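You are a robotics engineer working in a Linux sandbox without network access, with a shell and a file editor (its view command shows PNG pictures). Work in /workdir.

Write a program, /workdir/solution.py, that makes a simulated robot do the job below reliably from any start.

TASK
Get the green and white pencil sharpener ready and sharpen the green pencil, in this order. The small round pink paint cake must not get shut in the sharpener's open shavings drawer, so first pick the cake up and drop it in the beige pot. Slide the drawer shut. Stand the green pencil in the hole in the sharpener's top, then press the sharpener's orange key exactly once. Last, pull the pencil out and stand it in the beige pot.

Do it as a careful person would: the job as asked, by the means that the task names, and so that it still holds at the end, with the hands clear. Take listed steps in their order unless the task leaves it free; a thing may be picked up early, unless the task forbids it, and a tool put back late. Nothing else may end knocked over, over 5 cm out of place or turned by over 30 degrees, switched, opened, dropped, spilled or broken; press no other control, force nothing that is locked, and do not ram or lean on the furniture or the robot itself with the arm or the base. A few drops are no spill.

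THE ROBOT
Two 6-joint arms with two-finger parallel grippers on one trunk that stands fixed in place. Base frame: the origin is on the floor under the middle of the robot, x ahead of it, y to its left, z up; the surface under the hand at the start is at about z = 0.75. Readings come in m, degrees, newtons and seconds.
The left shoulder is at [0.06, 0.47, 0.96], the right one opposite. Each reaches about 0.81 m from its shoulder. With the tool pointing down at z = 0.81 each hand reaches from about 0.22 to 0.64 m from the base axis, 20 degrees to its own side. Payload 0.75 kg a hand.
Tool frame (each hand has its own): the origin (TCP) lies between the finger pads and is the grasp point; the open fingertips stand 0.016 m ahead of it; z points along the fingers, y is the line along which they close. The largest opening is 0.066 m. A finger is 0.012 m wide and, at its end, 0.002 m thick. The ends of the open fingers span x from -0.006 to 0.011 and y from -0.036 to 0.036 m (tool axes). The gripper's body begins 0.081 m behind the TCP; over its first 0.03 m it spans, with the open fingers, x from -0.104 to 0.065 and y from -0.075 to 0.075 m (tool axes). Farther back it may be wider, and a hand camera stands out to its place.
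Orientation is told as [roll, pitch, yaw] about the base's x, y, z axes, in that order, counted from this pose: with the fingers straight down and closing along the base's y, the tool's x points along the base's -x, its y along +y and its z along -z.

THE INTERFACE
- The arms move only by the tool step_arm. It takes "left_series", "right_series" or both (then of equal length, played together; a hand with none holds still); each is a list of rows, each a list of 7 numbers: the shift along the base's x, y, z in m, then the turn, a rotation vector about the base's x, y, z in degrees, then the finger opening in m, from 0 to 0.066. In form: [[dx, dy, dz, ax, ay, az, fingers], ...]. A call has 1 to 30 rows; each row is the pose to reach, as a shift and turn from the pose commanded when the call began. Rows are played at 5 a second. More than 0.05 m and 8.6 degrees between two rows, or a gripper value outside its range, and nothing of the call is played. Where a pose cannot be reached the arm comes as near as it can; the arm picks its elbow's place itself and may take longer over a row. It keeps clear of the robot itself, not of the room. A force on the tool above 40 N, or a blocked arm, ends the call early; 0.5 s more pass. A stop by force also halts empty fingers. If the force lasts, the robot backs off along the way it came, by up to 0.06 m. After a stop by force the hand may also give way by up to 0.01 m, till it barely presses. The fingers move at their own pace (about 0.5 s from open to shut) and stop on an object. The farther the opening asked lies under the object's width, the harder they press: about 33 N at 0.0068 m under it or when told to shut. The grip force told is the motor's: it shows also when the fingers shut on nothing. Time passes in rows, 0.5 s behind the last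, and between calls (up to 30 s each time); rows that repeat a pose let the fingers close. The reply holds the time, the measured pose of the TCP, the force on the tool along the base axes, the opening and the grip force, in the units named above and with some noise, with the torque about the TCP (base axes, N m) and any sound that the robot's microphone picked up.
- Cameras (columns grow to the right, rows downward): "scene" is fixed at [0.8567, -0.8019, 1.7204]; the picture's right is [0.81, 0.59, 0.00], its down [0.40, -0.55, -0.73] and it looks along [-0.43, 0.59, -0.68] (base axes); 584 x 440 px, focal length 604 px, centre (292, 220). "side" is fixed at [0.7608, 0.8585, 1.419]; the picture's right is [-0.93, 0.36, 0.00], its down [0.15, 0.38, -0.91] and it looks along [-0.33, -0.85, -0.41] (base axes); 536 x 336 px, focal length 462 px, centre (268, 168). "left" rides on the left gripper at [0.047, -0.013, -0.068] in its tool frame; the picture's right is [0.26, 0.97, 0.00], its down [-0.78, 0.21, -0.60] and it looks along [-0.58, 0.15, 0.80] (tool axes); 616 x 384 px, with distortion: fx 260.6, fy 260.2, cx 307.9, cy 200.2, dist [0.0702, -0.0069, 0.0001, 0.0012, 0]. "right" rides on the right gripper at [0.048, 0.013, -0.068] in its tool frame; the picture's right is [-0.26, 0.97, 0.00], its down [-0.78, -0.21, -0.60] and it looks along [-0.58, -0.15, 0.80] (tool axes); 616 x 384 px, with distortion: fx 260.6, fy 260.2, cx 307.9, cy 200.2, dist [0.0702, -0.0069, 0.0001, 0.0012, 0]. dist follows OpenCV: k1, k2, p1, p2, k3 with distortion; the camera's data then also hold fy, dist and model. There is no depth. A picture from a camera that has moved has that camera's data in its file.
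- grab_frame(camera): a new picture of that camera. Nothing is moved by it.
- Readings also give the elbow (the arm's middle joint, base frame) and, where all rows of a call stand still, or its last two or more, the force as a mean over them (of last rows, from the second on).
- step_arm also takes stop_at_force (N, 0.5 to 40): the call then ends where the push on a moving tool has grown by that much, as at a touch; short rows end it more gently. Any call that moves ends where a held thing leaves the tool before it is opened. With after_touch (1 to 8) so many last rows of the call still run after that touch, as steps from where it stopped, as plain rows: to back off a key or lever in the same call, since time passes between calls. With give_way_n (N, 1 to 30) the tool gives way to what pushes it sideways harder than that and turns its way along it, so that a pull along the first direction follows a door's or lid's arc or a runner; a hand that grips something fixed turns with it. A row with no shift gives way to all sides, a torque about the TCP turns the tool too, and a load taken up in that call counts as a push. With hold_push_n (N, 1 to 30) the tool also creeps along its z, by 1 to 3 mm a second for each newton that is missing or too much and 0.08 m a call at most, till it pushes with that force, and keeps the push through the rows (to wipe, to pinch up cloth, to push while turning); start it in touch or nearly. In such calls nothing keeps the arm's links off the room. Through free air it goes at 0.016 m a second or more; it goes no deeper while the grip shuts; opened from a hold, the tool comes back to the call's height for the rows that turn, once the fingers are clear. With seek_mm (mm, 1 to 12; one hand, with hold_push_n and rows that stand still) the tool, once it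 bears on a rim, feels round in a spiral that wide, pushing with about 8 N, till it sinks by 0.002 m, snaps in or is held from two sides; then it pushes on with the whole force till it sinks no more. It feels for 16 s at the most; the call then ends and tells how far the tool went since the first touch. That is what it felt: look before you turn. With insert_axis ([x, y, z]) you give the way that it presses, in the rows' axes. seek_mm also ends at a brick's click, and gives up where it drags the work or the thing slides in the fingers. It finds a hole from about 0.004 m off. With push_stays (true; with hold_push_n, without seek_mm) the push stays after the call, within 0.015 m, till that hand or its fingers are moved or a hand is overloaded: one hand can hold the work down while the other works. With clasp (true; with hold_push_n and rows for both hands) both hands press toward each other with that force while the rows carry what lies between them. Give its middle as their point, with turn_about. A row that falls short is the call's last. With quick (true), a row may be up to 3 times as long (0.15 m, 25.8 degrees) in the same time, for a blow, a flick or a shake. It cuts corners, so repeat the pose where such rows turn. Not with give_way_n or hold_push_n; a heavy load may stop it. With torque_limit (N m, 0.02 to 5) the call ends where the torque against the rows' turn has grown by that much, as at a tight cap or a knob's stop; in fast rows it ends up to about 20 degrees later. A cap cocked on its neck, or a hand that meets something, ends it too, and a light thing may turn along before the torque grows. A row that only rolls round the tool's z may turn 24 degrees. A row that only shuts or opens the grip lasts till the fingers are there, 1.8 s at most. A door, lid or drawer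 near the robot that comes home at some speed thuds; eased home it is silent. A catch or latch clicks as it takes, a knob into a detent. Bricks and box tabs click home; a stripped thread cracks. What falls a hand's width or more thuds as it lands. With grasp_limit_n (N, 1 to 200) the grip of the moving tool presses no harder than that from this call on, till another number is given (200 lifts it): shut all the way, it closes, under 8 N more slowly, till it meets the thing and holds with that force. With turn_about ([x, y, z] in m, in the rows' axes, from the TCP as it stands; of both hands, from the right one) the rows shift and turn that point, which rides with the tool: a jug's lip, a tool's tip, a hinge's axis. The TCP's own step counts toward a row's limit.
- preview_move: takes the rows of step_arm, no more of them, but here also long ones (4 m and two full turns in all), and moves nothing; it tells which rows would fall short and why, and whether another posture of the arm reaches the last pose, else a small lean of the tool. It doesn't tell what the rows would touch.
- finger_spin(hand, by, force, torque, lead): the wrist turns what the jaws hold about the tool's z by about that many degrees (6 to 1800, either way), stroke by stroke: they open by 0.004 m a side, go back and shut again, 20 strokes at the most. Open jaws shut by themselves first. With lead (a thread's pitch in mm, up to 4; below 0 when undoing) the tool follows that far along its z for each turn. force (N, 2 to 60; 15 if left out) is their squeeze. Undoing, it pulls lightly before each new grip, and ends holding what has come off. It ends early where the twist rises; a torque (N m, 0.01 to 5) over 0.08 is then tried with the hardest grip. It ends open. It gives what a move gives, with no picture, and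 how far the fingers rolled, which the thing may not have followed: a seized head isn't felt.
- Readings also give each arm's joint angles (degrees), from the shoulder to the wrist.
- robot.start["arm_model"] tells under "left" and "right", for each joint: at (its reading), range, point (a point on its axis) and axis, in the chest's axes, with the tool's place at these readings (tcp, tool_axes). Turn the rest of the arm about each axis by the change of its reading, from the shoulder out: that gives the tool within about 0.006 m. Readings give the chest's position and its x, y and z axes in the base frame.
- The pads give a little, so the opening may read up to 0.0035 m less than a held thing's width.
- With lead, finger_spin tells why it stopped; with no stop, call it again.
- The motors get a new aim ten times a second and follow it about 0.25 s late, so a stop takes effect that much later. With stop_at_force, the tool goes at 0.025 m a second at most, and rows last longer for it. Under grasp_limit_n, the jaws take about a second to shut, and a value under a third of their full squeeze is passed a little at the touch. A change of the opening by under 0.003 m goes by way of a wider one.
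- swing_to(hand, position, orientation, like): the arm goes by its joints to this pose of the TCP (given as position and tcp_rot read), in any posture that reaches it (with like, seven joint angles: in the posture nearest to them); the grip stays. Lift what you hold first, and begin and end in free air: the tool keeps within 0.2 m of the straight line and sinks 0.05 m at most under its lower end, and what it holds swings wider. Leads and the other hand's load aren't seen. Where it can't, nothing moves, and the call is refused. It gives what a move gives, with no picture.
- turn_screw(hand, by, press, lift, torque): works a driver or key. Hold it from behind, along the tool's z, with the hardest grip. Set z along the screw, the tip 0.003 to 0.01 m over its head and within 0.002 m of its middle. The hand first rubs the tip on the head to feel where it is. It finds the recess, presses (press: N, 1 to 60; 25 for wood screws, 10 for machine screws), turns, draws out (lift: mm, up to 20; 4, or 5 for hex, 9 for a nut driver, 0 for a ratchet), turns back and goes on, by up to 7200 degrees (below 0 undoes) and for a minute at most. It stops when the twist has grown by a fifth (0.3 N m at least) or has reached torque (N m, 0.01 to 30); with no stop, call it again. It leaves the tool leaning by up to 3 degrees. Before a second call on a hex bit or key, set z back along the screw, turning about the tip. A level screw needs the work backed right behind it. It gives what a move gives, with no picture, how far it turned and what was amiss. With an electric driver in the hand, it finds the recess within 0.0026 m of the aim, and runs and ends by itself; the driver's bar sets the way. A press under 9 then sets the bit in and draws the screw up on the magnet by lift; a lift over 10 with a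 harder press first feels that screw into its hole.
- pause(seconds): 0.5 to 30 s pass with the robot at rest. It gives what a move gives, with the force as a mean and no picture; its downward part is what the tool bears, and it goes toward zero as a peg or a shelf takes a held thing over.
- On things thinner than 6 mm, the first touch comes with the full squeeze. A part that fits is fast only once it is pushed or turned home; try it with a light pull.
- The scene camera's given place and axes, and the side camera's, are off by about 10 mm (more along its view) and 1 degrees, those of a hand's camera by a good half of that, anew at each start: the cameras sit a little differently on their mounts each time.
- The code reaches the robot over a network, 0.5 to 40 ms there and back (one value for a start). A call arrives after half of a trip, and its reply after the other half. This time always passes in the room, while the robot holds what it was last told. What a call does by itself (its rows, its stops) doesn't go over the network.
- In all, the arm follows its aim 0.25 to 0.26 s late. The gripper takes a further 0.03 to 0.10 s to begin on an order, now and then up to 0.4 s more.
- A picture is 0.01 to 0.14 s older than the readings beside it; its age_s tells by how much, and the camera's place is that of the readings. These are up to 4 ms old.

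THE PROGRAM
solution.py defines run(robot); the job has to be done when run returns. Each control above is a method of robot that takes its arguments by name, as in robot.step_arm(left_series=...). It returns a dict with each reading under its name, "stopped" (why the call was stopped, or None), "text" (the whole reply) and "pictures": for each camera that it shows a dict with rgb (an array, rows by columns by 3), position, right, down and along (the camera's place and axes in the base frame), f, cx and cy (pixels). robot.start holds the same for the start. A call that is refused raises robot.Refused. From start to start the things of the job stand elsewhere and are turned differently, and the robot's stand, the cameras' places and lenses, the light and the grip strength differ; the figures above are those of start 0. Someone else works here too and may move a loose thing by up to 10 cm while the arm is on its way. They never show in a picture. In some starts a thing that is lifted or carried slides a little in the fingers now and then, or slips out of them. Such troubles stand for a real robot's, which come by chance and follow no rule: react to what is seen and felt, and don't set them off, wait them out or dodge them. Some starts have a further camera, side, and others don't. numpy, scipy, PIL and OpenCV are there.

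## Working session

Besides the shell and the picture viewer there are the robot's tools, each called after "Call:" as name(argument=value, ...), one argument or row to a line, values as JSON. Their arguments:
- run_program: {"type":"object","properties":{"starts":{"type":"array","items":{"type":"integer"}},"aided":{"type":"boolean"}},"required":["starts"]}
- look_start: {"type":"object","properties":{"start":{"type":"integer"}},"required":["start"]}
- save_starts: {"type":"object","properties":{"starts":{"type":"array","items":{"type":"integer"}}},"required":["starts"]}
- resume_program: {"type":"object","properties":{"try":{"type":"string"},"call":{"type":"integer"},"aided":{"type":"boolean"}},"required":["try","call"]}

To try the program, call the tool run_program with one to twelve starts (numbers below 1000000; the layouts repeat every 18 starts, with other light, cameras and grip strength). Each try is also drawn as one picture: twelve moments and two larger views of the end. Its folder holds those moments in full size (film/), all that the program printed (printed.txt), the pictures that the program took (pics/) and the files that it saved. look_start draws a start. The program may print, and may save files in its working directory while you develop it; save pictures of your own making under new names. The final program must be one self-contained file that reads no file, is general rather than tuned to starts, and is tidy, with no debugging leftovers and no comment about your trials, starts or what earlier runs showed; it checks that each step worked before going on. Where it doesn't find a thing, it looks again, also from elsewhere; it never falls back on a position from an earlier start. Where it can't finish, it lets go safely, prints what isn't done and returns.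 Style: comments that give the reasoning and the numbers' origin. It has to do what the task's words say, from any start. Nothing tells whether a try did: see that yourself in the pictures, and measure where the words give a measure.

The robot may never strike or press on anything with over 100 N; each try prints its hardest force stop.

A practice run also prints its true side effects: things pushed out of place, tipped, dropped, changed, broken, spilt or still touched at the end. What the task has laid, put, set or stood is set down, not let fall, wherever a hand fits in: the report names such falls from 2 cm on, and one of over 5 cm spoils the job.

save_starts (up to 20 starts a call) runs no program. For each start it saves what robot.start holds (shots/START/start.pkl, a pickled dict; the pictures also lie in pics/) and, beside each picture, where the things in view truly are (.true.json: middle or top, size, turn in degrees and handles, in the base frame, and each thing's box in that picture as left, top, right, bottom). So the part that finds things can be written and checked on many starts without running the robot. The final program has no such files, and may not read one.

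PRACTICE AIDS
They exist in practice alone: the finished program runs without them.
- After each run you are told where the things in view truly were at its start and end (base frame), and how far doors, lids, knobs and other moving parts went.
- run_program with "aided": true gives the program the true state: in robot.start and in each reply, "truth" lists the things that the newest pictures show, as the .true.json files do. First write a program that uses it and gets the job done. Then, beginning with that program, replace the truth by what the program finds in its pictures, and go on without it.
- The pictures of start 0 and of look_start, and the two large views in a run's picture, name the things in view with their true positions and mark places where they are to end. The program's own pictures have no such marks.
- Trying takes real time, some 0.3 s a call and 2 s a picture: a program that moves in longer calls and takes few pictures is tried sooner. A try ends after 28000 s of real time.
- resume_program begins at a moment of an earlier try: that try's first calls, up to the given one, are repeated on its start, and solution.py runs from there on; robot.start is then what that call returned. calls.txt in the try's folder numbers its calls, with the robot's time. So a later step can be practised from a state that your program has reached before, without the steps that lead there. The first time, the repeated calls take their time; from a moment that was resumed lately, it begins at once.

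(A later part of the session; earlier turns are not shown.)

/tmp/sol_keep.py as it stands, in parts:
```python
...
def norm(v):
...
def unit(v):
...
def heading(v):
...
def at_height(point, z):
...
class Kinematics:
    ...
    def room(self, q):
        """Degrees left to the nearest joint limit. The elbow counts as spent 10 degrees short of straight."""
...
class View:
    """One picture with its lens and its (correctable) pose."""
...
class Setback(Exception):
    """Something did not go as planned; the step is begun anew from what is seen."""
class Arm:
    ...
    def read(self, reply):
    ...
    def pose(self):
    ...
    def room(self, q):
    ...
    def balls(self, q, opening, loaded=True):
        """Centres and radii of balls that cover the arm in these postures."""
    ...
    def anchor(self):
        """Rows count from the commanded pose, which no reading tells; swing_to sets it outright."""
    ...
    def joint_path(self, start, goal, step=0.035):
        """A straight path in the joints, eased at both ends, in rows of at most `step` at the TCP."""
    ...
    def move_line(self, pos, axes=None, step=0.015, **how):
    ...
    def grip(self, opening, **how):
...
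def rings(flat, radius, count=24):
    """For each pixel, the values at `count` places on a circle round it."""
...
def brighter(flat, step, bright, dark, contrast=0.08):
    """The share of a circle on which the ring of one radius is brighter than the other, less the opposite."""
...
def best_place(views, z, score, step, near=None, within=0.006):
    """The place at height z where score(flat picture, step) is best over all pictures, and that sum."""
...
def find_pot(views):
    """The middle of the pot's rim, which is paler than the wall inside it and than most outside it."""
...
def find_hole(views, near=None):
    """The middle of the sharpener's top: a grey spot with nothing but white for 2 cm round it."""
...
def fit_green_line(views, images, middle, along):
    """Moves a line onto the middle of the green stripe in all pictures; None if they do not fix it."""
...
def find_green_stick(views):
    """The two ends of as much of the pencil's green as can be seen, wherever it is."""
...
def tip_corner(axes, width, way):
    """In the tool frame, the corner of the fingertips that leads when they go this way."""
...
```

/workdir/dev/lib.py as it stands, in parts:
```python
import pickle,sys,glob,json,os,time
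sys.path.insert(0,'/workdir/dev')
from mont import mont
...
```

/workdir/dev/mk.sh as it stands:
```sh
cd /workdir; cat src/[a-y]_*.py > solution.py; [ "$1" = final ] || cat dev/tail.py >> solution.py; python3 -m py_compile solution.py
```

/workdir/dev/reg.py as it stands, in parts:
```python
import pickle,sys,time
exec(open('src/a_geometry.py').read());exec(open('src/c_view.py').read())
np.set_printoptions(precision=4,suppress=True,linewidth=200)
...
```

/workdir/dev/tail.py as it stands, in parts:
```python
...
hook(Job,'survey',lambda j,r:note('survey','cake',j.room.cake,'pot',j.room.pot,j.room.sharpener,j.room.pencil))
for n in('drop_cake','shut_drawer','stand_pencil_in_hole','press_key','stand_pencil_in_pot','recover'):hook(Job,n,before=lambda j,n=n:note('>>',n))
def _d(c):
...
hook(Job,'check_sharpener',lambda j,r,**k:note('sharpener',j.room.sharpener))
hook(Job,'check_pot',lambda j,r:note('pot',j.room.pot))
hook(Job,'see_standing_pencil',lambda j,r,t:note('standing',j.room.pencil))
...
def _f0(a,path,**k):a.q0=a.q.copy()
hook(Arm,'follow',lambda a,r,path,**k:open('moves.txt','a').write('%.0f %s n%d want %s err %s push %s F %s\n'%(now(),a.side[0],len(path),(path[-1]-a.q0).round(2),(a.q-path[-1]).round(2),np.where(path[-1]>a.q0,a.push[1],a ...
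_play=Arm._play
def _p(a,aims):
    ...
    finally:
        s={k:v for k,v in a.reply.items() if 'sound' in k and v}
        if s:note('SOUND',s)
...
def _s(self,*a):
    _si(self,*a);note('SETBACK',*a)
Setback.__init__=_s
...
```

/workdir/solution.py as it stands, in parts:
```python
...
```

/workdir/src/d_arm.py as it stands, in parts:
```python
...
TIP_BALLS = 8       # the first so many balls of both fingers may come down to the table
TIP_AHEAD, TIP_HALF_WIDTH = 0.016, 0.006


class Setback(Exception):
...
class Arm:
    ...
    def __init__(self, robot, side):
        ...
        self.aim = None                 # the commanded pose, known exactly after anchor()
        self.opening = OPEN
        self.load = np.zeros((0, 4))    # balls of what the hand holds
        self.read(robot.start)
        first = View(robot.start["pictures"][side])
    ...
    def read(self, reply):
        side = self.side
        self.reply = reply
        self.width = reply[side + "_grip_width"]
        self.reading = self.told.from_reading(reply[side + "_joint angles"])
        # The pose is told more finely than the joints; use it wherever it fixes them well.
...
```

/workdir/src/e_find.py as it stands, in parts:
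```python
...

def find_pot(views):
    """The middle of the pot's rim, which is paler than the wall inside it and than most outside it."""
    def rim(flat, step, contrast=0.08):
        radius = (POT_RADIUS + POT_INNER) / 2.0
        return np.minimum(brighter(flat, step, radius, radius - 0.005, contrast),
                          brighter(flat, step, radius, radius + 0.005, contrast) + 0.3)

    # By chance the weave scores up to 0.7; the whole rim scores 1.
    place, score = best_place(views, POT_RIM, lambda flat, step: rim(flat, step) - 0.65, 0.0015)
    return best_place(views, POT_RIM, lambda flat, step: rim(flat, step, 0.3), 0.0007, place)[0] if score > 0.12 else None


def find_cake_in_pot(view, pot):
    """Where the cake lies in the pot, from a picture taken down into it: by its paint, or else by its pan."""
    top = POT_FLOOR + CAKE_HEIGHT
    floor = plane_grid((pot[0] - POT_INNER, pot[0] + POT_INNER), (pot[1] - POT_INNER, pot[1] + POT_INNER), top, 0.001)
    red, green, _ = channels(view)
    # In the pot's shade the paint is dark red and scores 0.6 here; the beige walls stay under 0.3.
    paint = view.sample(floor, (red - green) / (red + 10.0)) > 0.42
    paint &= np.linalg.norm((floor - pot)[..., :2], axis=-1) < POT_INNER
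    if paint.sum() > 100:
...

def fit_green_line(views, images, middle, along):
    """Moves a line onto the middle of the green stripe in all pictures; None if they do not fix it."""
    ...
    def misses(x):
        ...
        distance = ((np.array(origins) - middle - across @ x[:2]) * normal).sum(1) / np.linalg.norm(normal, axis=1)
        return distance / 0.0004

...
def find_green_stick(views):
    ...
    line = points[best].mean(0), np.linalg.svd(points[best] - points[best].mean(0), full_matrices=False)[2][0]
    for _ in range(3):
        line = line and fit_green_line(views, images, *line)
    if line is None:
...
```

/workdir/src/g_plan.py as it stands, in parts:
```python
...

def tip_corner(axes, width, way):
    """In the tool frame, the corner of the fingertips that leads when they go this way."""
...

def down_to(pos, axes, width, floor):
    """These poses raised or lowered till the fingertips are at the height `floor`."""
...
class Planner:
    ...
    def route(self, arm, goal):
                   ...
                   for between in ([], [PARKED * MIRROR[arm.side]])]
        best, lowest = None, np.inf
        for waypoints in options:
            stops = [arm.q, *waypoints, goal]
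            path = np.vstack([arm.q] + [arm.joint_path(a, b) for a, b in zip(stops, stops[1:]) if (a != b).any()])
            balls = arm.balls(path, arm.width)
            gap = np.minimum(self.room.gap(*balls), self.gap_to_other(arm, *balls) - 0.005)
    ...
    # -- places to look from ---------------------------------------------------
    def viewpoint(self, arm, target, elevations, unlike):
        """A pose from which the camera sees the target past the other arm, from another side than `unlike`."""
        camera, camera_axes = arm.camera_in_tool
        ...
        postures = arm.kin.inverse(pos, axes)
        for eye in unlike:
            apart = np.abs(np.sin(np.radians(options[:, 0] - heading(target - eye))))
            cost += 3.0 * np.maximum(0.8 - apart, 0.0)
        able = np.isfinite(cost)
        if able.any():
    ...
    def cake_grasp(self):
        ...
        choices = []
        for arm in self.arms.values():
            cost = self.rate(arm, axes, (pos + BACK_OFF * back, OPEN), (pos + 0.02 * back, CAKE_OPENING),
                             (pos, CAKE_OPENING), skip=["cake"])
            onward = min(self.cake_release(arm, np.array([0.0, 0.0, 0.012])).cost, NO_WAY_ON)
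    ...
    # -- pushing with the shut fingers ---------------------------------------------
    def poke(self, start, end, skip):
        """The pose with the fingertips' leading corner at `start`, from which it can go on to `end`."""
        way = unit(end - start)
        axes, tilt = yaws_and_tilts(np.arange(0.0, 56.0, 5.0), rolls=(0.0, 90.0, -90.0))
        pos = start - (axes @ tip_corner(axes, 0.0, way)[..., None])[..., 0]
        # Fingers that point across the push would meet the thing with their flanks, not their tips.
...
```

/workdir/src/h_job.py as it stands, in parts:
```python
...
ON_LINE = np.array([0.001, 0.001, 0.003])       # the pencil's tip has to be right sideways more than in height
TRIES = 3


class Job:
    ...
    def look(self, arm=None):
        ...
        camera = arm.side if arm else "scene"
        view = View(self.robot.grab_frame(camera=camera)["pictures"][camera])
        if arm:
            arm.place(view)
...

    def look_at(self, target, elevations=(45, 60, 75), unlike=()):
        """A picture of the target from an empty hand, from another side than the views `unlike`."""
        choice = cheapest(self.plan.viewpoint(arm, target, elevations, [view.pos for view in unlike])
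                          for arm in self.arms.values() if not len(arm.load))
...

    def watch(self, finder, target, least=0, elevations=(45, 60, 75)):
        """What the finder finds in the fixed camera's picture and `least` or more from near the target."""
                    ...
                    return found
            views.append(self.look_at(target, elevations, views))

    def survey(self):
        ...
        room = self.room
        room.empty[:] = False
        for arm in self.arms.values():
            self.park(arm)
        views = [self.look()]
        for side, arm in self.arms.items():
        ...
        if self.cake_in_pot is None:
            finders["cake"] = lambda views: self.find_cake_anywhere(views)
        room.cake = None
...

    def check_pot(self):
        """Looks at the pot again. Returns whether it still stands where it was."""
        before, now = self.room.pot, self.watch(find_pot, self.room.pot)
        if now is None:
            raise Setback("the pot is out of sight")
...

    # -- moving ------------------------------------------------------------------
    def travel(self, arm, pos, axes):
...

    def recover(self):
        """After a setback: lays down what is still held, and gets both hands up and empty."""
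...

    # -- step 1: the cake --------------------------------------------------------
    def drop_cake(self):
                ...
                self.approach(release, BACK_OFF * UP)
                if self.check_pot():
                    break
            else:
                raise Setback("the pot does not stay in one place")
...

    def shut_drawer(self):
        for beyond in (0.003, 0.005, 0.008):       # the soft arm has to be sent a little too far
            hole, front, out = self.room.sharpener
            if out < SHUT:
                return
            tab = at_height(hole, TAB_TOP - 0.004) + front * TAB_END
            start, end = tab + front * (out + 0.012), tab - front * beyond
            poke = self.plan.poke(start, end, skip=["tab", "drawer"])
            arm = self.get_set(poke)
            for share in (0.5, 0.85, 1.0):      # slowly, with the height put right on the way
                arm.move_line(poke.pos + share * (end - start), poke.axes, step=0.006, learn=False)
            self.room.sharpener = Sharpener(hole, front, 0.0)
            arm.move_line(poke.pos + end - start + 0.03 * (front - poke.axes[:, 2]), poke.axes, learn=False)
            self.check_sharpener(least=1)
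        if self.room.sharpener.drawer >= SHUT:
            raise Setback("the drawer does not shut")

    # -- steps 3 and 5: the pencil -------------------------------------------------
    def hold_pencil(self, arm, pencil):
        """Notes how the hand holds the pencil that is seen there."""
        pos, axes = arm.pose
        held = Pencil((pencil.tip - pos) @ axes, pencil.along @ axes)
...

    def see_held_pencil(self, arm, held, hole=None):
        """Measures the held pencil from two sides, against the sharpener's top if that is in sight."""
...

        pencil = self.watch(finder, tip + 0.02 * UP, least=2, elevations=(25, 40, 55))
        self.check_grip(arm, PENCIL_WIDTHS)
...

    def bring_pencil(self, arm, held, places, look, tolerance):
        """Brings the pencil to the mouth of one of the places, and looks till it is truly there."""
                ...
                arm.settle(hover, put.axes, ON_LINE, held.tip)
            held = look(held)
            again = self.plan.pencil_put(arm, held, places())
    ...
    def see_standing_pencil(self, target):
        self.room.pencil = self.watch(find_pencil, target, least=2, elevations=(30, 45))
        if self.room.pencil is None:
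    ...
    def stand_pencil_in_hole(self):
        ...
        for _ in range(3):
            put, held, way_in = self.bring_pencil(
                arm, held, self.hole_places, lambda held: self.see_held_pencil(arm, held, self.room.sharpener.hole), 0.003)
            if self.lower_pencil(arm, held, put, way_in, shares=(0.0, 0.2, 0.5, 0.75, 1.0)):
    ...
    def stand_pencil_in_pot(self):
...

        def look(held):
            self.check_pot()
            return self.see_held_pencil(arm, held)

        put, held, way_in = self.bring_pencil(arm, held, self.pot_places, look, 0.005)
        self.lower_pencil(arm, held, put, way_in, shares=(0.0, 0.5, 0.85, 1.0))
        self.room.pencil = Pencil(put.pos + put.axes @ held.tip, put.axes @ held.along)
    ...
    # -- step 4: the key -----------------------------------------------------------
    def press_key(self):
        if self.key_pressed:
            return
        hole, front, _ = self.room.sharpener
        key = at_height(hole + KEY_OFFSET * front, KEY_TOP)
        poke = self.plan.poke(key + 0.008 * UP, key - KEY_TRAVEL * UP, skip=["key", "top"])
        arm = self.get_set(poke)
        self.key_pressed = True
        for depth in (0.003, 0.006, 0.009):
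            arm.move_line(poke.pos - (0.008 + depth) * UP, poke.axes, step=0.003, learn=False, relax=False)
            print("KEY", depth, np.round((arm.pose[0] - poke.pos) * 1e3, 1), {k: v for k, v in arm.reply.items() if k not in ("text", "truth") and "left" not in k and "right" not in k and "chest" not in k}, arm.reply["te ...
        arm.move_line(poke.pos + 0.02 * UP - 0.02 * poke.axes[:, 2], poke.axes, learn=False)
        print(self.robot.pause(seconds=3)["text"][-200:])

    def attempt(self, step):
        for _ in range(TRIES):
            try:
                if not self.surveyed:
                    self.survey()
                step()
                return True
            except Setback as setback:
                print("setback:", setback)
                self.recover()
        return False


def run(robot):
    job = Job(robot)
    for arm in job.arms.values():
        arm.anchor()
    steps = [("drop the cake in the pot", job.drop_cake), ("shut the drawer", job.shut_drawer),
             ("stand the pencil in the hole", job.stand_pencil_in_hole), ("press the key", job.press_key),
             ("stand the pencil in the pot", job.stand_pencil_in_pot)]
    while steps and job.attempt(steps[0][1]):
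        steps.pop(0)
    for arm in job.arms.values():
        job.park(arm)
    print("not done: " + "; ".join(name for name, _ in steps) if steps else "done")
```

View /tmp/a.png

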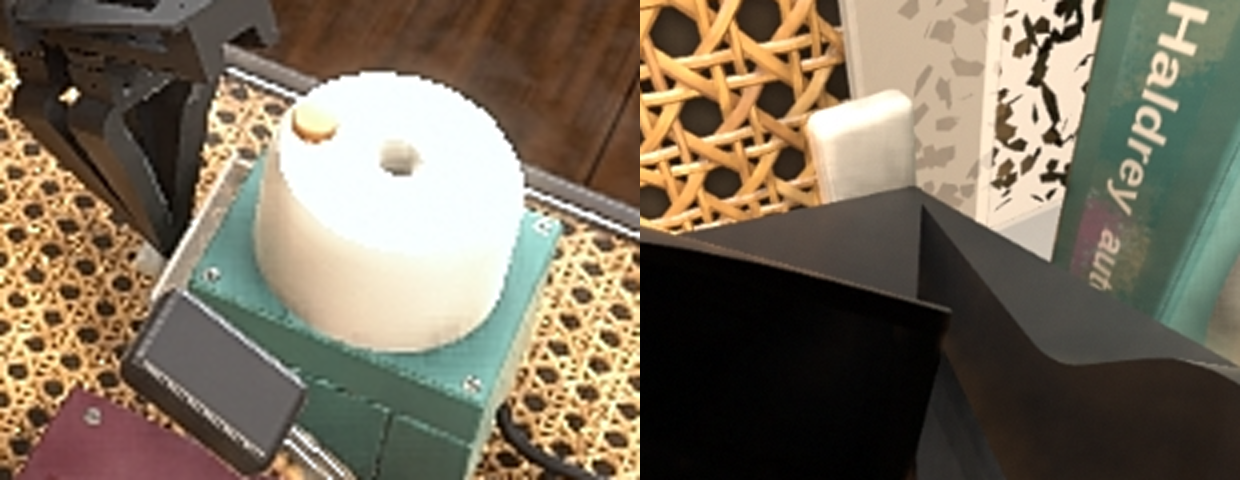

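```bash
cd /workdir; cat > dev/ed.py <<'E'
def sub(p,a,b):
    p='/workdir/'+p;s=open(p).read();assert s.count(a)==1,(p,a,s.count(a));open(p,'w').write(s.replace(a,b))
def between(p,a,b,new):
    p='/workdir/'+p;s=open(p).read();i=s.index(a);k=s.index(b,i) if b else len(s);open(p,'w').write(s[:i]+new+s[k:])
A,B,C,D,E,F,G,H=['src/'+n+'.py' for n in('a_geometry','b_kinematics','c_view','d_arm','e_find','f_room','g_plan','h_job')]
T='dev/tail.py'
E
python3 - <<'EOF'
exec(open('/workdir/dev/ed.py').read())
sub(D,'TIP_AHEAD, TIP_HALF_WIDTH = 0.016, 0.006\n','TIP_AHEAD, TIP_HALF_WIDTH = 0.016, 0.006\nFLARE = 0.4         # from its end a finger widens by this much a length, to either side and at its back\n')
sub(D,'''        self.reply = reply
        self.width''','''        self.reply = reply
        self.clicks += "click" in str(reply.get("heard"))
        self.width''')
sub(D,'''        self.opening = OPEN
        self.load''','''        self.opening = OPEN
        self.clicks = 0                 # how many of this arm's moves have made something click
        self.load''')
between(G,'def tip_corner','def down_to','''def tip_corner(axes, width, way, higher=0.0):
    """In the tool frame, the corner of the fingers that leads when they go this way, at their ends or `higher`."""
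    lead = np.clip((way @ axes) / 0.05, -1.0, 1.0)      # an edge square to the way leads with its middle
    size = np.array([TIP_HALF_WIDTH, width / 2.0 + 0.002]) + FLARE * higher
    return lead * np.r_[size, 0.0] + [0.0, 0.0, TIP_AHEAD - higher]


''')
sub(G,'''    def poke(self, start, end, skip):
        """The pose with the fingertips' leading corner at `start`''','''    def poke(self, start, end, skip, higher=0.0):
        """The pose with the fingers' leading corner at `start`''')
sub(G,'tip_corner(axes, 0.0, way)[..., None]','tip_corner(axes, 0.0, way, higher)[..., None]')
sub(G,'''    def viewpoint(self, arm, target, elevations, unlike):
        """A pose from which the camera sees the target past the other arm, from another side than `unlike`."""''','''    def viewpoint(self, arm, target, elevations, unlike, along):
        """A pose from which the camera sees the target past the other arm.

        It is on another side than the eyes `unlike`, and if the target is a stick `along`, sees it from the side.
        """''')
sub(G,'''        for eye in unlike:
            apart = np.abs(np.sin(np.radians(options[:, 0] - heading(target - eye))))
            cost += 3.0 * np.maximum(0.8 - apart, 0.0)
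''','''        axis = UP if along is None else along
        beside = np.cross(rays, axis)
        size = np.linalg.norm(beside, axis=1) + 1e-6
        cost += 6.0 * np.maximum(0.7 - size, 0.0) * (along is not None)
        for eye in unlike:
            apart = np.linalg.norm(np.cross(beside, unit(np.cross(target - eye, axis))), axis=1) / size
            cost += 3.0 * np.maximum(0.8 - apart, 0.0)
''')
sub(G,'''        best, lowest = None, np.inf
        for waypoints in options:
            stops = [arm.q, *waypoints, goal]
            path = np.vstack([arm.q] + [arm.joint_path(a, b) for a, b in zip(stops, stops[1:]) if (a != b).any()])
            balls''','''        paths = [np.vstack([arm.q] + [arm.joint_path(a, b) for a, b in zip(stops, stops[1:]) if (a != b).any()])
                 for stops in ([arm.q, *waypoints, goal] for waypoints in options)]
        best, lowest = None, np.inf
        for path in sorted(paths, key=len):
            if 0.1 * len(path) > lowest:
                break
            balls''')
sub(E,'def fit_green_line(views, images, middle, along):','def fit_green_line(views, images, middle, along, scatter):')
sub(E,'return distance / 0.0004','return distance / scatter')
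sub(E,'''    for _ in range(3):
        line = line and fit_green_line(views, images, *line)''','''    for scatter in (0.004, 0.0015, 0.0006, 0.0004):     # ever stricter with stripes that do not fit
        line = line and fit_green_line(views, images, *line, scatter)''')

sub(H,'def look_at(self, target, elevations=(45, 60, 75), unlike=()):','def look_at(self, target, elevations=(45, 60, 75), unlike=(), along=None):')
sub(H,'[view.pos for view in unlike])','[view.pos for view in unlike], along)')
sub(H,'def watch(self, finder, target, least=0, elevations=(45, 60, 75)):','def watch(self, finder, target, least=0, elevations=(45, 60, 75), along=None):')
sub(H,'self.look_at(target, elevations, views))','self.look_at(target, elevations, views, along))')
sub(H,'least=2, elevations=(25, 40, 55))','least=2, elevations=(25, 40, 55), along=axes @ held.along)')
sub(H,'self.watch(find_pencil, target, least=2, elevations=(30, 45))','self.watch(find_pencil, target, 2, (30, 45), self.room.pencil.along)')
sub(H,'finders["cake"] = lambda views: self.find_cake_anywhere(views)','finders["cake"] = self.find_cake_anywhere')
sub(H,'''        before, now = self.room.pot, self.watch(find_pot, self.room.pot)
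''','''        before = self.room.pot

        def finder(views):
            # One picture may confirm the old place; it takes more to tell a new one.
            pot = find_pot(views)
            return pot if pot is not None and (len(views) > 1 or norm(pot - before) < MOVED) else None

        now = self.watch(finder, before)
''')
between(H,'    def recover(self):','    # -- step 1','''    def lay_down(self, arm):
        """Lays what the hand holds on the table, after lifting it out of whatever it may be in."""
        pos, axes = arm.pose
        load = pos + arm.load[:, :3] @ axes.T
        lowest = load[load[:, 2].argmin()]
        within = min(norm((lowest - mouth)[:2]) for mouth in (self.room.pot, self.room.sharpener.hole)) < 0.05
        arm.move_line(pos + UP * max(within * (KEY_TOP + 0.015 - lowest[2]), 0.02), step=0.008, learn=False)
        place = self.plan.lay_down(arm, self.flat)
        self.approach(place, BACK_OFF * UP)
        arm.move_line(place.pos, place.axes, step=0.008, learn=False)
        self.let_go(arm, min(arm.width + 0.016, OPEN), BACK_OFF * UP)

    def clear_hands(self):
        """Gets both hands up and empty, whatever they were doing."""
        for arm in self.arms.values():
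            arm.grip(arm.opening)
            if arm.width < PENCIL_WIDTHS[0]:
                arm.load = arm.load[:0]
            if not len(arm.load) and self.room.gap(*arm.balls(arm.q, arm.width)) < 0.02:
                self.let_go(arm, min(max(arm.opening, arm.width + 0.016), OPEN), -BACK_OFF * arm.pose[1][:, 2])
        for arm in sorted(self.arms.values(), key=lambda arm: len(arm.load)):
            if len(arm.load):
                self.lay_down(arm)
            self.park(arm)
            arm.grip(OPEN)

''')
sub(H,'''        for arm in self.arms.values():
            self.park(arm)
        views = [self.look()]''','''        views = [self.look()]''')
sub(H,'''        room.empty[:] = False
''','''        self.clear_hands()
        room.empty[:] = False
''')
between(H,'    def shut_drawer','    # -- steps 3','''    def shut_drawer(self):
        for beyond in (0.003, 0.005, 0.008):       # the soft arm has to be sent a little too far
            hole, front, out = self.room.sharpener
            if out < SHUT:
                return
            tab = at_height(hole, TAB_TOP - 0.002) + front * TAB_END
            start, end = tab + front * (out + 0.012), tab - front * beyond
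            # The tab is thin, so the fingers reach well down past it and push with their flank.
            poke = self.plan.poke(start, end, ["tab", "drawer"], higher=0.011)
            arm = self.get_set(poke)
            for share in (0.5, 0.85, 1.0):      # slowly, with the height put right on the way
                arm.move_line(poke.pos + share * (end - start), poke.axes, step=0.006, learn=False)
            self.room.sharpener = Sharpener(hole, front, 0.0)
            # Level at first, so as not to drag the drawer out again.
            arm.move_line(poke.pos + end - start + 0.02 * front, poke.axes, step=0.008, learn=False)
            arm.move_line(arm.pose[0] - 0.03 * poke.axes[:, 2], learn=False)
            self.check_sharpener(least=1)
        if self.room.sharpener.drawer >= SHUT:
            raise Setback("the drawer does not shut")

''')
between(H,'    def press_key',None,'''    def press_key(self):
        if self.key_pressed:
            return
        self.stand_pencil_in_hole()
        hole, front, _ = self.room.sharpener
        key = at_height(hole + KEY_OFFSET * front, KEY_TOP)
        poke = self.plan.poke(key + 0.008 * UP, key - KEY_TRAVEL * UP, ["key", "top"])
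        arm = self.get_set(poke)
        clicks = arm.clicks
        try:
            # Only ever deeper, and no further once it has clicked: so it is pressed once.
            for depth in (0.004, 0.007, 0.010):
                if arm.clicks == clicks:
                    arm.move_line(poke.pos - (0.008 + depth) * UP, poke.axes, step=0.003, learn=False, relax=False)
            arm.move_line(poke.pos + 0.02 * UP - 0.02 * poke.axes[:, 2], poke.axes, learn=False)
        finally:
            self.key_pressed = arm.clicks > clicks
        if not self.key_pressed:
            raise Setback("the key did not click")
        self.robot.pause(seconds=SHARPENING)

    def attempt(self, step):
        """Runs a step, after each setback anew from a fresh survey. Returns whether it was done."""
        for _ in range(TRIES):
            try:
                if not self.surveyed:
                    self.survey()
                step()
                return True
            except (Setback, self.robot.Refused) as setback:
                print("setback:", setback)
                self.surveyed = False
        return False


def run(robot):
    job = Job(robot)
    for arm in job.arms.values():
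        arm.anchor()
    steps = [("drop the cake in the pot", job.drop_cake), ("shut the drawer", job.shut_drawer),
             ("stand the pencil in the hole", job.stand_pencil_in_hole), ("press the key", job.press_key),
             ("stand the pencil in the pot", job.stand_pencil_in_pot)]
    while steps and job.attempt(steps[0][1]):
        steps.pop(0)
    job.surveyed = True
    if not job.attempt(job.clear_hands):
        steps.append(("clear the hands", job.clear_hands))
    print("not done: " + "; ".join(name for name, _ in steps) if steps else "done")
''')
sub(H,'TRIES = 3\n','SHARPENING = 5.0        # seconds that the sharpener is left to work\nTRIES = 4\n')
sub(T,"'recover')","'lay_down')")
sub(T,"if 'sound' in k and v","if 'heard' in k and v")
sub(T,"note('SETBACK',*a)","note('SETBACK',*a)")
sub(T,"F %s\\n'","F %s w %.1f %s\\n'")
sub(T,"a.reply[a.side+'_force'])","a.reply[a.side+'_force'],a.width*1e3,[t.get('now') for t in a.reply.get('truth',[]) if 'drawer' in t['name'] or 'key' in t['name']])")
EOF
sh dev/mk.sh; cat > dev/t22.py <<'E'
exec(open('/workdir/dev/lib.py').read())
D=load('runs/010_start7');V=D['views']
for vs in([37,38,39],[37,38],[38,39],[41,42,43],[45,46,47]):
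    e=find_green_stick([V[k] for k in vs]);v=V[vs[-1]];p,R=v.poses['left']
    print(vs,None if e is None else ((e-p)@R*1e3).round(1).ravel())
def rim(flat, step, contrast=0.08):
    radius = (POT_RADIUS + POT_INNER) / 2.0
    return np.minimum(brighter(flat, step, radius, radius - 0.005, contrast),
                      brighter(flat, step, radius, radius + 0.005, contrast) + 0.3)
def rough(flat,step):
    r=rings(flat,0.031/step);return np.nan_to_num(np.abs(r-np.roll(r,1,0)).mean(0)/(r.mean(0)+0.05),nan=1)
pot=np.array([0.309,-0.114,0.85])
for k,v in enumerate(V[:48]):
    p,s=best_place([v],POT_RIM,rim,0.0015)
    if s>0.6:
        r=best_place([v],POT_RIM,rough,0.0015,p,0.0008)[1]
        print(k,v.cam[0],'T' if norm(p-pot)<0.006 else 'F','%.2f %.2f'%(s,r),end=' | ')
E
python3 dev/t22.py
```

```text
[37, 38, 39] [-38.6   1.1   1.9 119.   -7.6  27.7]
[37, 38] [-35.4   1.9   3.7 116.8  -4.2  26.7]
[38, 39] [-39.3   0.4   1.7 112.7  -4.2  26. ]
[41, 42, 43] [-39.5   3.2   0.8 113.5   0.1  25.3]
[45, 46, 47] [-38.4   2.4   1.7 113.6  -0.8  26.4]
0 s T 1.00 0.07 | 1 r T 0.75 1.00 | 2 r T 1.00 0.12 | 3 r T 1.00 0.13 | 4 r T 0.75 0.25 | 5 r F 0.62 0.42 | 6 r F 0.63 0.37 | 7 l T 0.75 0.19 | 8 l T 0.77 0.14 | 9 l T 0.90 0.08 | 11 l F 0.65 0.18 | 13 s T 0.92 0.14 | 14 r T 1.00 0.08 | 16 s T 1.00 0.08 | 17 l F 0.65 0.39 | 18 s T 1.00 0.08 | 20 s T 1.00 0.08 | 21 r F 0.64 0.40 | 22 s T 0.94 0.15 | 24 l F 0.66 0.41 | 26 s T 0.87 0.14 | 27 l T 0.79 0.07 | 28 l F 0.67 0.51 | 29 s T 0.70 0.16 | 30 l T 0.71 0.05 | 31 r F 0.60 0.28 | 32 s T 1.00 0.08 | 33 l F 0.67 0.44 | 34 s T 1.00 0.08 | 36 s T 1.00 0.08 | 37 r T 0.89 0.16 | 38 r T 1.00 0.17 | 39 s T 1.00 0.08 | 40 s T 1.00 0.08 | 41 r T 1.00 0.16 | 42 r T 0.89 0.15 | 43 s F 0.79 0.49 | 44 s F 0.77 0.50 | 45 r T 1.00 0.15 | 46 r T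 0.90 0.14 | 47 s F 0.76 0.49 | 
```

```bash
cd /workdir; python3 - <<'EOF'
exec(open('/workdir/dev/ed.py').read())
between(E,'def find_pot(views):','def find_cake_in_pot','''def find_pot(views):
    """The middle of the pot's rim, which is paler than the smooth wall inside it and than most outside it."""
    def rim(flat, step, contrast):
        radius = (POT_RADIUS + POT_INNER) / 2.0
        return np.minimum(brighter(flat, step, radius, radius - 0.005, contrast),
                          brighter(flat, step, radius, radius + 0.005, contrast) + 0.3)

    def mouth(flat, step):
        wall = rings(flat, (POT_INNER - 0.005) / step)
        rough = np.nan_to_num(np.abs(wall - np.roll(wall, 1, 0))).mean(0) / (np.nan_to_num(wall).mean(0) + 0.05)
        # The whole rim scores 1 and the weave by chance up to 0.8, but its roughness is 0.4 and the wall's 0.15.
        return rim(flat, step, 0.08) - np.maximum(rough - 0.2, 0.0) - 0.65

    place, score = best_place(views, POT_RIM, mouth, 0.0015)
    if score < 0.12:
        return None
    return best_place(views, POT_RIM, lambda flat, step: rim(flat, step, 0.3), 0.0007, place)[0]


''')
sub(H,'''        view = View(self.robot.grab_frame(camera=camera)["pictures"][camera])
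''','''        reply = self.robot.grab_frame(camera=camera)
        for each in self.arms.values():
            each.read(reply)
        view = View(reply["pictures"][camera])
''')
between(H,'    def see_held_pencil','    def bring_pencil','''    def update_hole(self, views):
        hole = find_hole(views, self.room.sharpener.hole)
        if hole is None:
            return False
        self.room.sharpener = self.room.sharpener._replace(hole=hole)
        # Each hand's picture is shifted till it has the top at this very place, so its own error drops out.
        for view in views:
            own = find_hole([view], hole) if view.taken else None
            if own is not None and norm(own - hole) < 0.004:
                view.pos = view.pos + hole - own
        return True

    def update_pot(self, views):
        pot = find_pot(views)
        # One picture may confirm the old place; it takes more to tell a new one.
        if pot is None or (len(views) < 2 and norm(pot - self.room.pot) > MOVED):
            return False
        self.room.pot = pot
        return True

    def see_held_pencil(self, arm, held, update_place):
        """Measures the held pencil from two sides, and in the same pictures the place where it is to go."""
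        pos, axes = arm.pose

        def finder(views):
            ends = find_green_stick(views) if update_place(views) else None
            if ends is None:
                return None
            ends = ends[np.argsort(ends[:, 2])]
            along = unit(ends[1] - ends[0])
            in_hand = norm(np.cross(pos + 0.008 * axes[:, 2] - ends[0], along)) < 0.025
            return Pencil(ends[0] - along * PENCIL_CONE, along) if in_hand else None

        pencil = self.watch(finder, pos + axes @ held.tip + 0.02 * UP, 2, (25, 40, 55), axes @ held.along)
        self.check_grip(arm, PENCIL_WIDTHS)
        if pencil is None:
            raise Setback("the held pencil or its place was not made out")
        return self.hold_pencil(arm, pencil)

''')
between(H,'    def check_pot','    # -- moving','')
sub(H,'''                if self.check_pot():
                    break
''','''                before = room.pot
                if not self.watch(lambda views: self.update_pot(views) or None, before):
                    raise Setback("the pot is out of sight")
                if norm(room.pot - before) < MOVED:
                    break
''')
sub(H,'def bring_pencil(self, arm, held, places, look, tolerance):','def bring_pencil(self, arm, held, places, update_place, tolerance):')
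sub(H,'held = look(held)','held = self.see_held_pencil(arm, held, update_place)')
sub(H,'''self.bring_pencil(
                arm, held, self.hole_places, lambda held: self.see_held_pencil(arm, held, self.room.sharpener.hole), 0.003)''','''self.bring_pencil(arm, held, self.hole_places, self.update_hole, 0.003)''')
sub(H,'''
        def look(held):
            self.check_pot()
            return self.see_held_pencil(arm, held)

        put, held, way_in = self.bring_pencil(arm, held, self.pot_places, look, 0.005)''','''        put, held, way_in = self.bring_pencil(arm, held, self.pot_places, self.update_pot, 0.005)''')
sub(T,"hook(Job,'check_pot',lambda j,r:note('pot',j.room.pot))","hook(Job,'update_pot',lambda j,r,v:note('pot',r,j.room.pot))")
EOF
sh dev/mk.sh
```

```text
(no output)
```

Call:
run_program(
  starts=[0,3,12,10],
  aided=true,
)

```text
start 0: the program crashed; ended at 13 s after 9 calls; force stops 0; side effects: none; picture: runs/012_start0/film.png
truly, at the start (base frame, m): rose paint cake middle [0.511, 0.027, 0.756], turned -112.0 degrees; brush pot middle [0.226, -0.261, 0.8], turned -38.0 degrees; shavings drawer middle [0.54, -0.072, 0.772], slid to 0.054 (shut 0.0, open 0.055); coloured pencil middle [0.388, -0.186, 0.753], turned 16.0 degrees; sharpener hole top [0.614, -0.07, 0.823], turned -89.0 degrees; sharpener key middle [0.586, -0.071, 0.867], slid to -0.0 (shut 0.0, open 0.003); eraser middle [0.3, 0.0, 0.756], turned -90.0 degrees; electric pencil sharpener middle [0.614, -0.07, 0.808], turned -89.0 degrees; ink pad middle [0.449, -0.315, 0.756], turned -90.0 degrees; rubber stamp middle [0.45, -0.41, 0.789], turned -78.0 degrees
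truly, at the end (base frame, m): rose paint cake middle [0.511, 0.027, 0.756], turned -112.0 degrees; brush pot middle [0.226, -0.261, 0.8], turned -38.0 degrees; shavings drawer middle [0.54, -0.072, 0.772], slid to 0.054 (shut 0.0, open 0.055); coloured pencil middle [0.388, -0.186, 0.753], turned 16.0 degrees; sharpener hole top [0.614, -0.07, 0.823], turned -89.0 degrees; sharpener key middle [0.586, -0.071, 0.867], slid to -0.0 (shut 0.0, open 0.003); rubber stamp middle [0.45, -0.41, 0.789], turned -78.0 degrees; ink pad middle [0.449, -0.315, 0.756], turned -90.0 degrees; dryer switch middle [0.59, -0.5, 0.805], slid to 0.0 (shut 0.0, open 0.01); ink pad lid middle [0.521, -0.315, 0.753], turned to 180.0 degrees (shut 0.0, open 180.0); craft dryer middle [0.555, -0.5, 0.776], turned 180.0 degrees; blank watercolour card middle [0.51, -0.603, 0.75], turned -83.0 degrees
truly, parts that move: shavings drawer slides from 0 (shut) to 55 (open) mm: 54 at the start, 54 to 54 on the way, 54 at the end; sharpener key slides from 0 (shut) to 3 (open) mm: -0 at the start, -0 to -0 on the way, -0 at the end; ink pad lid turns from 0 (shut) to 180 (open) degrees: 180 at the start, 180 to 180 on the way, 180 at the end; dryer switch slides from 0 (shut) to 10 (open) mm: 0 at the start, 0 to 0 on the way, 0 at the end
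Traceback (most recent call last):
  File "solution.py", line 1776, in run
    try:_run(robot)
        ~~~~^^^^^^^
  File "solution.py", line 1721, in run
    while steps and job.attempt(steps[0][1]):
                    ~~~~~~~~~~~^^^^^^^^^^^^^
  File "solution.py", line 1705, in attempt
    self.survey()
    ~~~~~~~~~~~^^
  File "solution.py", line 1740, in g
    r=f(self,*a,**k)
  File "solution.py", line 1335, in survey
    views = [self.look()]
             ~~~~~~~~~^^
  File "solution.py", line 1740, in g
    r=f(self,*a,**k)
  File "solution.py", line 1291, in look
    each.read(reply)
    ~~~~~~~~~^^^^^^^
  File "solution.py", line 430, in read
    self.width = reply[side + "_grip_width"]
                 ~~~~~^^^^^^^^^^^^^^^^^^^^^^
KeyError: 'right_grip_width'

During handling of the above exception, another exception occurred:

Traceback (most recent call last):
  File "solution.py", line 1778, in run
    for a in JOB[0].arms.values():note(a.side,a.offsets.round(2),mm(a.kin.shoulder-a.told.shoulder),a.mount.round(1),len(a.shots))
                                  ~~~~^^^^^^^^^^^^^^^^^^^^^^^^^^^^^^^^^^^^^^^^^^^^^^^^^^^^^^^^^^^^^^^^^^^^^^^^^^^^^^^^^^^^^^^^^^^^
  File "solution.py", line 1735, in note
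    line='%.0f v%d '%(now(),len(LOG['views']))+' '.join(str(x) for x in a);LOG['events'].append(line);open('notes.txt','a').write(line+'\n')
                      ~~~^^
  File "solution.py", line 1732, in now
    def now():return max(a.reply['time'] for a in JOB[0].arms.values())
                     ~~~^^^^^^^^^^^^^^^^^^^^^^^^^^^^^^^^^^^^^^^^^^^^^^^
  File "solution.py", line 1732, in <genexpr>
    def now():return max(a.reply['time'] for a in JOB[0].arms.values())
                         ~~~~~~~^^^^^^^^
KeyError: 'time'

start 3: the program crashed; ended at 13 s after 9 calls; force stops 0; side effects: none; picture: runs/012_start3/film.png
truly, at the start (base frame, m): rose paint cake middle [0.415, -0.048, 0.756], turned 81.0 degrees; brush pot middle [0.242, -0.177, 0.8], turned -153.0 degrees; shavings drawer middle [0.54, -0.072, 0.772], slid to 0.054 (shut 0.0, open 0.055); coloured pencil middle [0.472, -0.063, 0.753], turned 74.0 degrees; sharpener hole top [0.614, -0.07, 0.823], turned -89.0 degrees; sharpener key middle [0.586, -0.071, 0.867], slid to -0.0 (shut 0.0, open 0.003); ink pad middle [0.449, -0.315, 0.756], turned -90.0 degrees; eraser middle [0.3, 0.0, 0.756], turned -90.0 degrees; rubber stamp middle [0.45, -0.41, 0.789], turned -78.0 degrees; ink pad lid middle [0.521, -0.315, 0.753], turned to 180.0 degrees (shut 0.0, open 180.0); embosser lever middle [0.649, -0.19, 0.846], turned to -24.0 degrees (shut -24.0, open 1.0); electric pencil sharpener middle [0.614, -0.07, 0.808], turned -89.0 degrees; card embosser middle [0.65, -0.19, 0.775], turned -90.0 degrees; dryer switch middle [0.59, -0.5, 0.805], slid to 0.0 (shut 0.0, open 0.01); craft dryer middle [0.555, -0.5, 0.776], turned 180.0 degrees; craft dryer cord middle [0.708,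 -0.402, 0.754]
truly, at the end (base frame, m): rose paint cake middle [0.415, -0.048, 0.756], turned 81.0 degrees; brush pot middle [0.242, -0.177, 0.8], turned -153.0 degrees; shavings drawer middle [0.54, -0.072, 0.772], slid to 0.054 (shut 0.0, open 0.055); coloured pencil middle [0.472, -0.063, 0.753], turned 74.0 degrees; sharpener hole top [0.614, -0.07, 0.823], turned -89.0 degrees; sharpener key middle [0.586, -0.071, 0.867], slid to -0.0 (shut 0.0, open 0.003); rubber stamp middle [0.45, -0.41, 0.789], turned -78.0 degrees; ink pad middle [0.449, -0.315, 0.756], turned -90.0 degrees; dryer switch middle [0.59, -0.5, 0.805], slid to 0.0 (shut 0.0, open 0.01); ink pad lid middle [0.521, -0.315, 0.753], turned to 180.0 degrees (shut 0.0, open 180.0); craft dryer middle [0.555, -0.5, 0.776], turned 180.0 degrees; blank watercolour card middle [0.51, -0.603, 0.75], turned -83.0 degrees
truly, parts that move: shavings drawer slides from 0 (shut) to 55 (open) mm: 54 at the start, 54 to 54 on the way, 54 at the end; sharpener key slides from 0 (shut) to 3 (open) mm: -0 at the start, -0 to -0 on the way, -0 at the end; ink pad lid turns from 0 (shut) to 180 (open) degrees: 180 at the start, 180 to 180 on the way, 180 at the end; embosser lever turns from -24 (shut) to 1 (open) degrees: -24 at the start, -24 to -24 on the way, -24 at the end; dryer switch slides from 0 (shut) to 10 (open) mm: 0 at the start, 0 to 0 on the way, 0 at the end
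Traceback (most recent call last):
  File "solution.py", line 1776, in run
    try:_run(robot)
        ~~~~^^^^^^^
  File "solution.py", line 1721, in run
    while steps and job.attempt(steps[0][1]):
                    ~~~~~~~~~~~^^^^^^^^^^^^^
  File "solution.py", line 1705, in attempt
    self.survey()
    ~~~~~~~~~~~^^
  File "solution.py", line 1740, in g
    r=f(self,*a,**k)
  File "solution.py", line 1335, in survey
    views = [self.look()]
             ~~~~~~~~~^^
  File "solution.py", line 1740, in g
    r=f(self,*a,**k)
  File "solution.py", line 1291, in look
    each.read(reply)
    ~~~~~~~~~^^^^^^^
  File "solution.py", line 430, in read
    self.width = reply[side + "_grip_width"]
                 ~~~~~^^^^^^^^^^^^^^^^^^^^^^
KeyError: 'right_grip_width'

During handling of the above exception, another exception occurred:

Traceback (most recent call last):
  File "solution.py", line 1778, in run
    for a in JOB[0].arms.values():note(a.side,a.offsets.round(2),mm(a.kin.shoulder-a.told.shoulder),a.mount.round(1),len(a.shots))
                                  ~~~~^^^^^^^^^^^^^^^^^^^^^^^^^^^^^^^^^^^^^^^^^^^^^^^^^^^^^^^^^^^^^^^^^^^^^^^^^^^^^^^^^^^^^^^^^^^^
  File "solution.py", line 1735, in note
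    line='%.0f v%d '%(now(),len(LOG['views']))+' '.join(str(x) for x in a);LOG['events'].append(line);open('notes.txt','a').write(line+'\n')
                      ~~~^^
  File "solution.py", line 1732, in now
    def now():return max(a.reply['time'] for a in JOB[0].arms.values())
                     ~~~^^^^^^^^^^^^^^^^^^^^^^^^^^^^^^^^^^^^^^^^^^^^^^^
  File "solution.py", line 1732, in <genexpr>
    def now():return max(a.reply['time'] for a in JOB[0].arms.values())
                         ~~~~~~~^^^^^^^^
KeyError: 'time'

start 12: the program crashed; ended at 13 s after 9 calls; force stops 0; side effects: none; picture: runs/012_start12/film.png
truly, at the start (base frame, m): rose paint cake middle [0.506, -0.142, 0.756], turned 147.0 degrees; brush pot middle [0.311, -0.205, 0.8], turned -111.0 degrees; shavings drawer middle [0.59, -0.072, 0.772], slid to 0.054 (shut 0.0, open 0.055); coloured pencil middle [0.486, -0.12, 0.753], turned 78.0 degrees; sharpener hole top [0.664, -0.07, 0.823], turned -89.0 degrees; sharpener key middle [0.636, -0.071, 0.867], slid to -0.0 (shut 0.0, open 0.003); eraser middle [0.35, 0.0, 0.756], turned -90.0 degrees; ink pad middle [0.499, -0.315, 0.756], turned -90.0 degrees; rubber stamp middle [0.5, -0.41, 0.789], turned -78.0 degrees; ink pad lid middle [0.571, -0.315, 0.753], turned to 180.0 degrees (shut 0.0, open 180.0); embosser lever middle [0.699, -0.19, 0.846], turned to -24.0 degrees (shut -24.0, open 1.0)
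truly, at the end (base frame, m): rose paint cake middle [0.506, -0.142, 0.756], turned 147.0 degrees; brush pot middle [0.311, -0.205, 0.8], turned -111.0 degrees; shavings drawer middle [0.59, -0.072, 0.772], slid to 0.054 (shut 0.0, open 0.055); coloured pencil middle [0.486, -0.12, 0.753], turned 78.0 degrees; sharpener hole top [0.664, -0.07, 0.823], turned -89.0 degrees; sharpener key middle [0.636, -0.071, 0.867], slid to -0.0 (shut 0.0, open 0.003); rubber stamp middle [0.5, -0.41, 0.789], turned -78.0 degrees; ink pad middle [0.499, -0.315, 0.756], turned -90.0 degrees
truly, parts that move: shavings drawer slides from 0 (shut) to 55 (open) mm: 54 at the start, 54 to 54 on the way, 54 at the end; sharpener key slides from 0 (shut) to 3 (open) mm: -0 at the start, -0 to -0 on the way, -0 at the end; ink pad lid turns from 0 (shut) to 180 (open) degrees: 180 at the start, 180 to 180 on the way, 180 at the end; embosser lever turns from -24 (shut) to 1 (open) degrees: -24 at the start, -24 to -24 on the way, -24 at the end
Traceback (most recent call last):
  File "solution.py", line 1776, in run
    try:_run(robot)
        ~~~~^^^^^^^
  File "solution.py", line 1721, in run
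    while steps and job.attempt(steps[0][1]):
                    ~~~~~~~~~~~^^^^^^^^^^^^^
  File "solution.py", line 1705, in attempt
    self.survey()
    ~~~~~~~~~~~^^
  File "solution.py", line 1740, in g
    r=f(self,*a,**k)
  File "solution.py", line 1335, in survey
    views = [self.look()]
             ~~~~~~~~~^^
  File "solution.py", line 1740, in g
    r=f(self,*a,**k)
  File "solution.py", line 1291, in look
    each.read(reply)
    ~~~~~~~~~^^^^^^^
  File "solution.py", line 430, in read
    self.width = reply[side + "_grip_width"]
                 ~~~~~^^^^^^^^^^^^^^^^^^^^^^
KeyError: 'right_grip_width'

During handling of the above exception, another exception occurred:

Traceback (most recent call last):
  File "solution.py", line 1778, in run
    for a in JOB[0].arms.values():note(a.side,a.offsets.round(2),mm(a.kin.shoulder-a.told.shoulder),a.mount.round(1),len(a.shots))
                                  ~~~~^^^^^^^^^^^^^^^^^^^^^^^^^^^^^^^^^^^^^^^^^^^^^^^^^^^^^^^^^^^^^^^^^^^^^^^^^^^^^^^^^^^^^^^^^^^^
  File "solution.py", line 1735, in note
    line='%.0f v%d '%(now(),len(LOG['views']))+' '.join(str(x) for x in a);LOG['events'].append(line);open('notes.txt','a').write(line+'\n')
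                      ~~~^^
  File "solution.py", line 1732, in now
    def now():return max(a.reply['time'] for a in JOB[0].arms.values())
                     ~~~^^^^^^^^^^^^^^^^^^^^^^^^^^^^^^^^^^^^^^^^^^^^^^^
  File "solution.py", line 1732, in <genexpr>
    def now():return max(a.reply['time'] for a in JOB[0].arms.values())
                         ~~~~~~~^^^^^^^^
KeyError: 'time'

start 10: the program crashed; ended at 13 s after 9 calls; force stops 0; side effects: none; picture: runs/012_start10/film.png
truly, at the start (base frame, m): rose paint cake middle [0.615, 0.133, 0.756], turned 156.0 degrees; brush pot middle [0.248, -0.059, 0.8], turned 112.0 degrees; shavings drawer middle [0.54, 0.028, 0.772], slid to 0.054 (shut 0.0, open 0.055); coloured pencil middle [0.39, -0.015, 0.753], turned 95.0 degrees; sharpener hole top [0.614, 0.03, 0.823], turned -89.0 degrees; sharpener key middle [0.586, 0.029, 0.867], slid to -0.0 (shut 0.0, open 0.003); ink pad middle [0.449, -0.215, 0.756], turned -90.0 degrees; eraser middle [0.3, 0.1, 0.756], turned -90.0 degrees; rubber stamp middle [0.45, -0.31, 0.789], turned -78.0 degrees; ink pad lid middle [0.521, -0.215, 0.753], turned to 180.0 degrees (shut 0.0, open 180.0); embosser lever middle [0.649, -0.09, 0.846], turned to -24.0 degrees (shut -24.0, open 1.0); electric pencil sharpener middle [0.614, 0.03, 0.808], turned -89.0 degrees; card embosser middle [0.65, -0.09, 0.775], turned -90.0 degrees
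truly, at the end (base frame, m): rose paint cake middle [0.615, 0.133, 0.756], turned 156.0 degrees; brush pot middle [0.248, -0.059, 0.8], turned 112.0 degrees; shavings drawer middle [0.54, 0.028, 0.772], slid to 0.054 (shut 0.0, open 0.055); coloured pencil middle [0.39, -0.015, 0.753], turned 95.0 degrees; sharpener hole top [0.614, 0.03, 0.823], turned -89.0 degrees; sharpener key middle [0.586, 0.029, 0.867], slid to -0.0 (shut 0.0, open 0.003); rubber stamp middle [0.45, -0.31, 0.789], turned -78.0 degrees; dryer switch middle [0.59, -0.4, 0.805], slid to 0.0 (shut 0.0, open 0.01); blank watercolour card middle [0.51, -0.503, 0.75], turned -83.0 degrees; craft dryer middle [0.555, -0.4, 0.776], turned 180.0 degrees; ink pad middle [0.449, -0.215, 0.756], turned -90.0 degrees
truly, parts that move: shavings drawer slides from 0 (shut) to 55 (open) mm: 54 at the start, 54 to 54 on the way, 54 at the end; sharpener key slides from 0 (shut) to 3 (open) mm: -0 at the start, -0 to -0 on the way, -0 at the end; ink pad lid turns from 0 (shut) to 180 (open) degrees: 180 at the start, 180 to 180 on the way, 180 at the end; embosser lever turns from -24 (shut) to 1 (open) degrees: -24 at the start, -24 to -24 on the way, -24 at the end; dryer switch slides from 0 (shut) to 10 (open) mm: 0 at the start, 0 to 0 on the way, 0 at the end
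Traceback (most recent call last):
  File "solution.py", line 1776, in run
    try:_run(robot)
        ~~~~^^^^^^^
  File "solution.py", line 1721, in run
    while steps and job.attempt(steps[0][1]):
                    ~~~~~~~~~~~^^^^^^^^^^^^^
  File "solution.py", line 1705, in attempt
    self.survey()
    ~~~~~~~~~~~^^
  File "solution.py", line 1740, in g
    r=f(self,*a,**k)
  File "solution.py", line 1335, in survey
    views = [self.look()]
             ~~~~~~~~~^^
  File "solution.py", line 1740, in g
    r=f(self,*a,**k)
  File "solution.py", line 1291, in look
    each.read(reply)
    ~~~~~~~~~^^^^^^^
  File "solution.py", line 430, in read
    self.width = reply[side + "_grip_width"]
                 ~~~~~^^^^^^^^^^^^^^^^^^^^^^
KeyError: 'right_grip_width'

During handling of the above exception, another exception occurred:

Traceback (most recent call last):
  File "solution.py", line 1778, in run
    for a in JOB[0].arms.values():note(a.side,a.offsets.round(2),mm(a.kin.shoulder-a.told.shoulder),a.mount.round(1),len(a.shots))
                                  ~~~~^^^^^^^^^^^^^^^^^^^^^^^^^^^^^^^^^^^^^^^^^^^^^^^^^^^^^^^^^^^^^^^^^^^^^^^^^^^^^^^^^^^^^^^^^^^^
  File "solution.py", line 1735, in note
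    line='%.0f v%d '%(now(),len(LOG['views']))+' '.join(str(x) for x in a);LOG['events'].append(line);open('notes.txt','a').write(line+'\n')
                      ~~~^^
  File "solution.py", line 1732, in now
    def now():return max(a.reply['time'] for a in JOB[0].arms.values())
                     ~~~^^^^^^^^^^^^^^^^^^^^^^^^^^^^^^^^^^^^^^^^^^^^^^^
  File "solution.py", line 1732, in <genexpr>
    def now():return max(a.reply['time'] for a in JOB[0].arms.values())
                         ~~~~~~~^^^^^^^^
KeyError: 'time'
```

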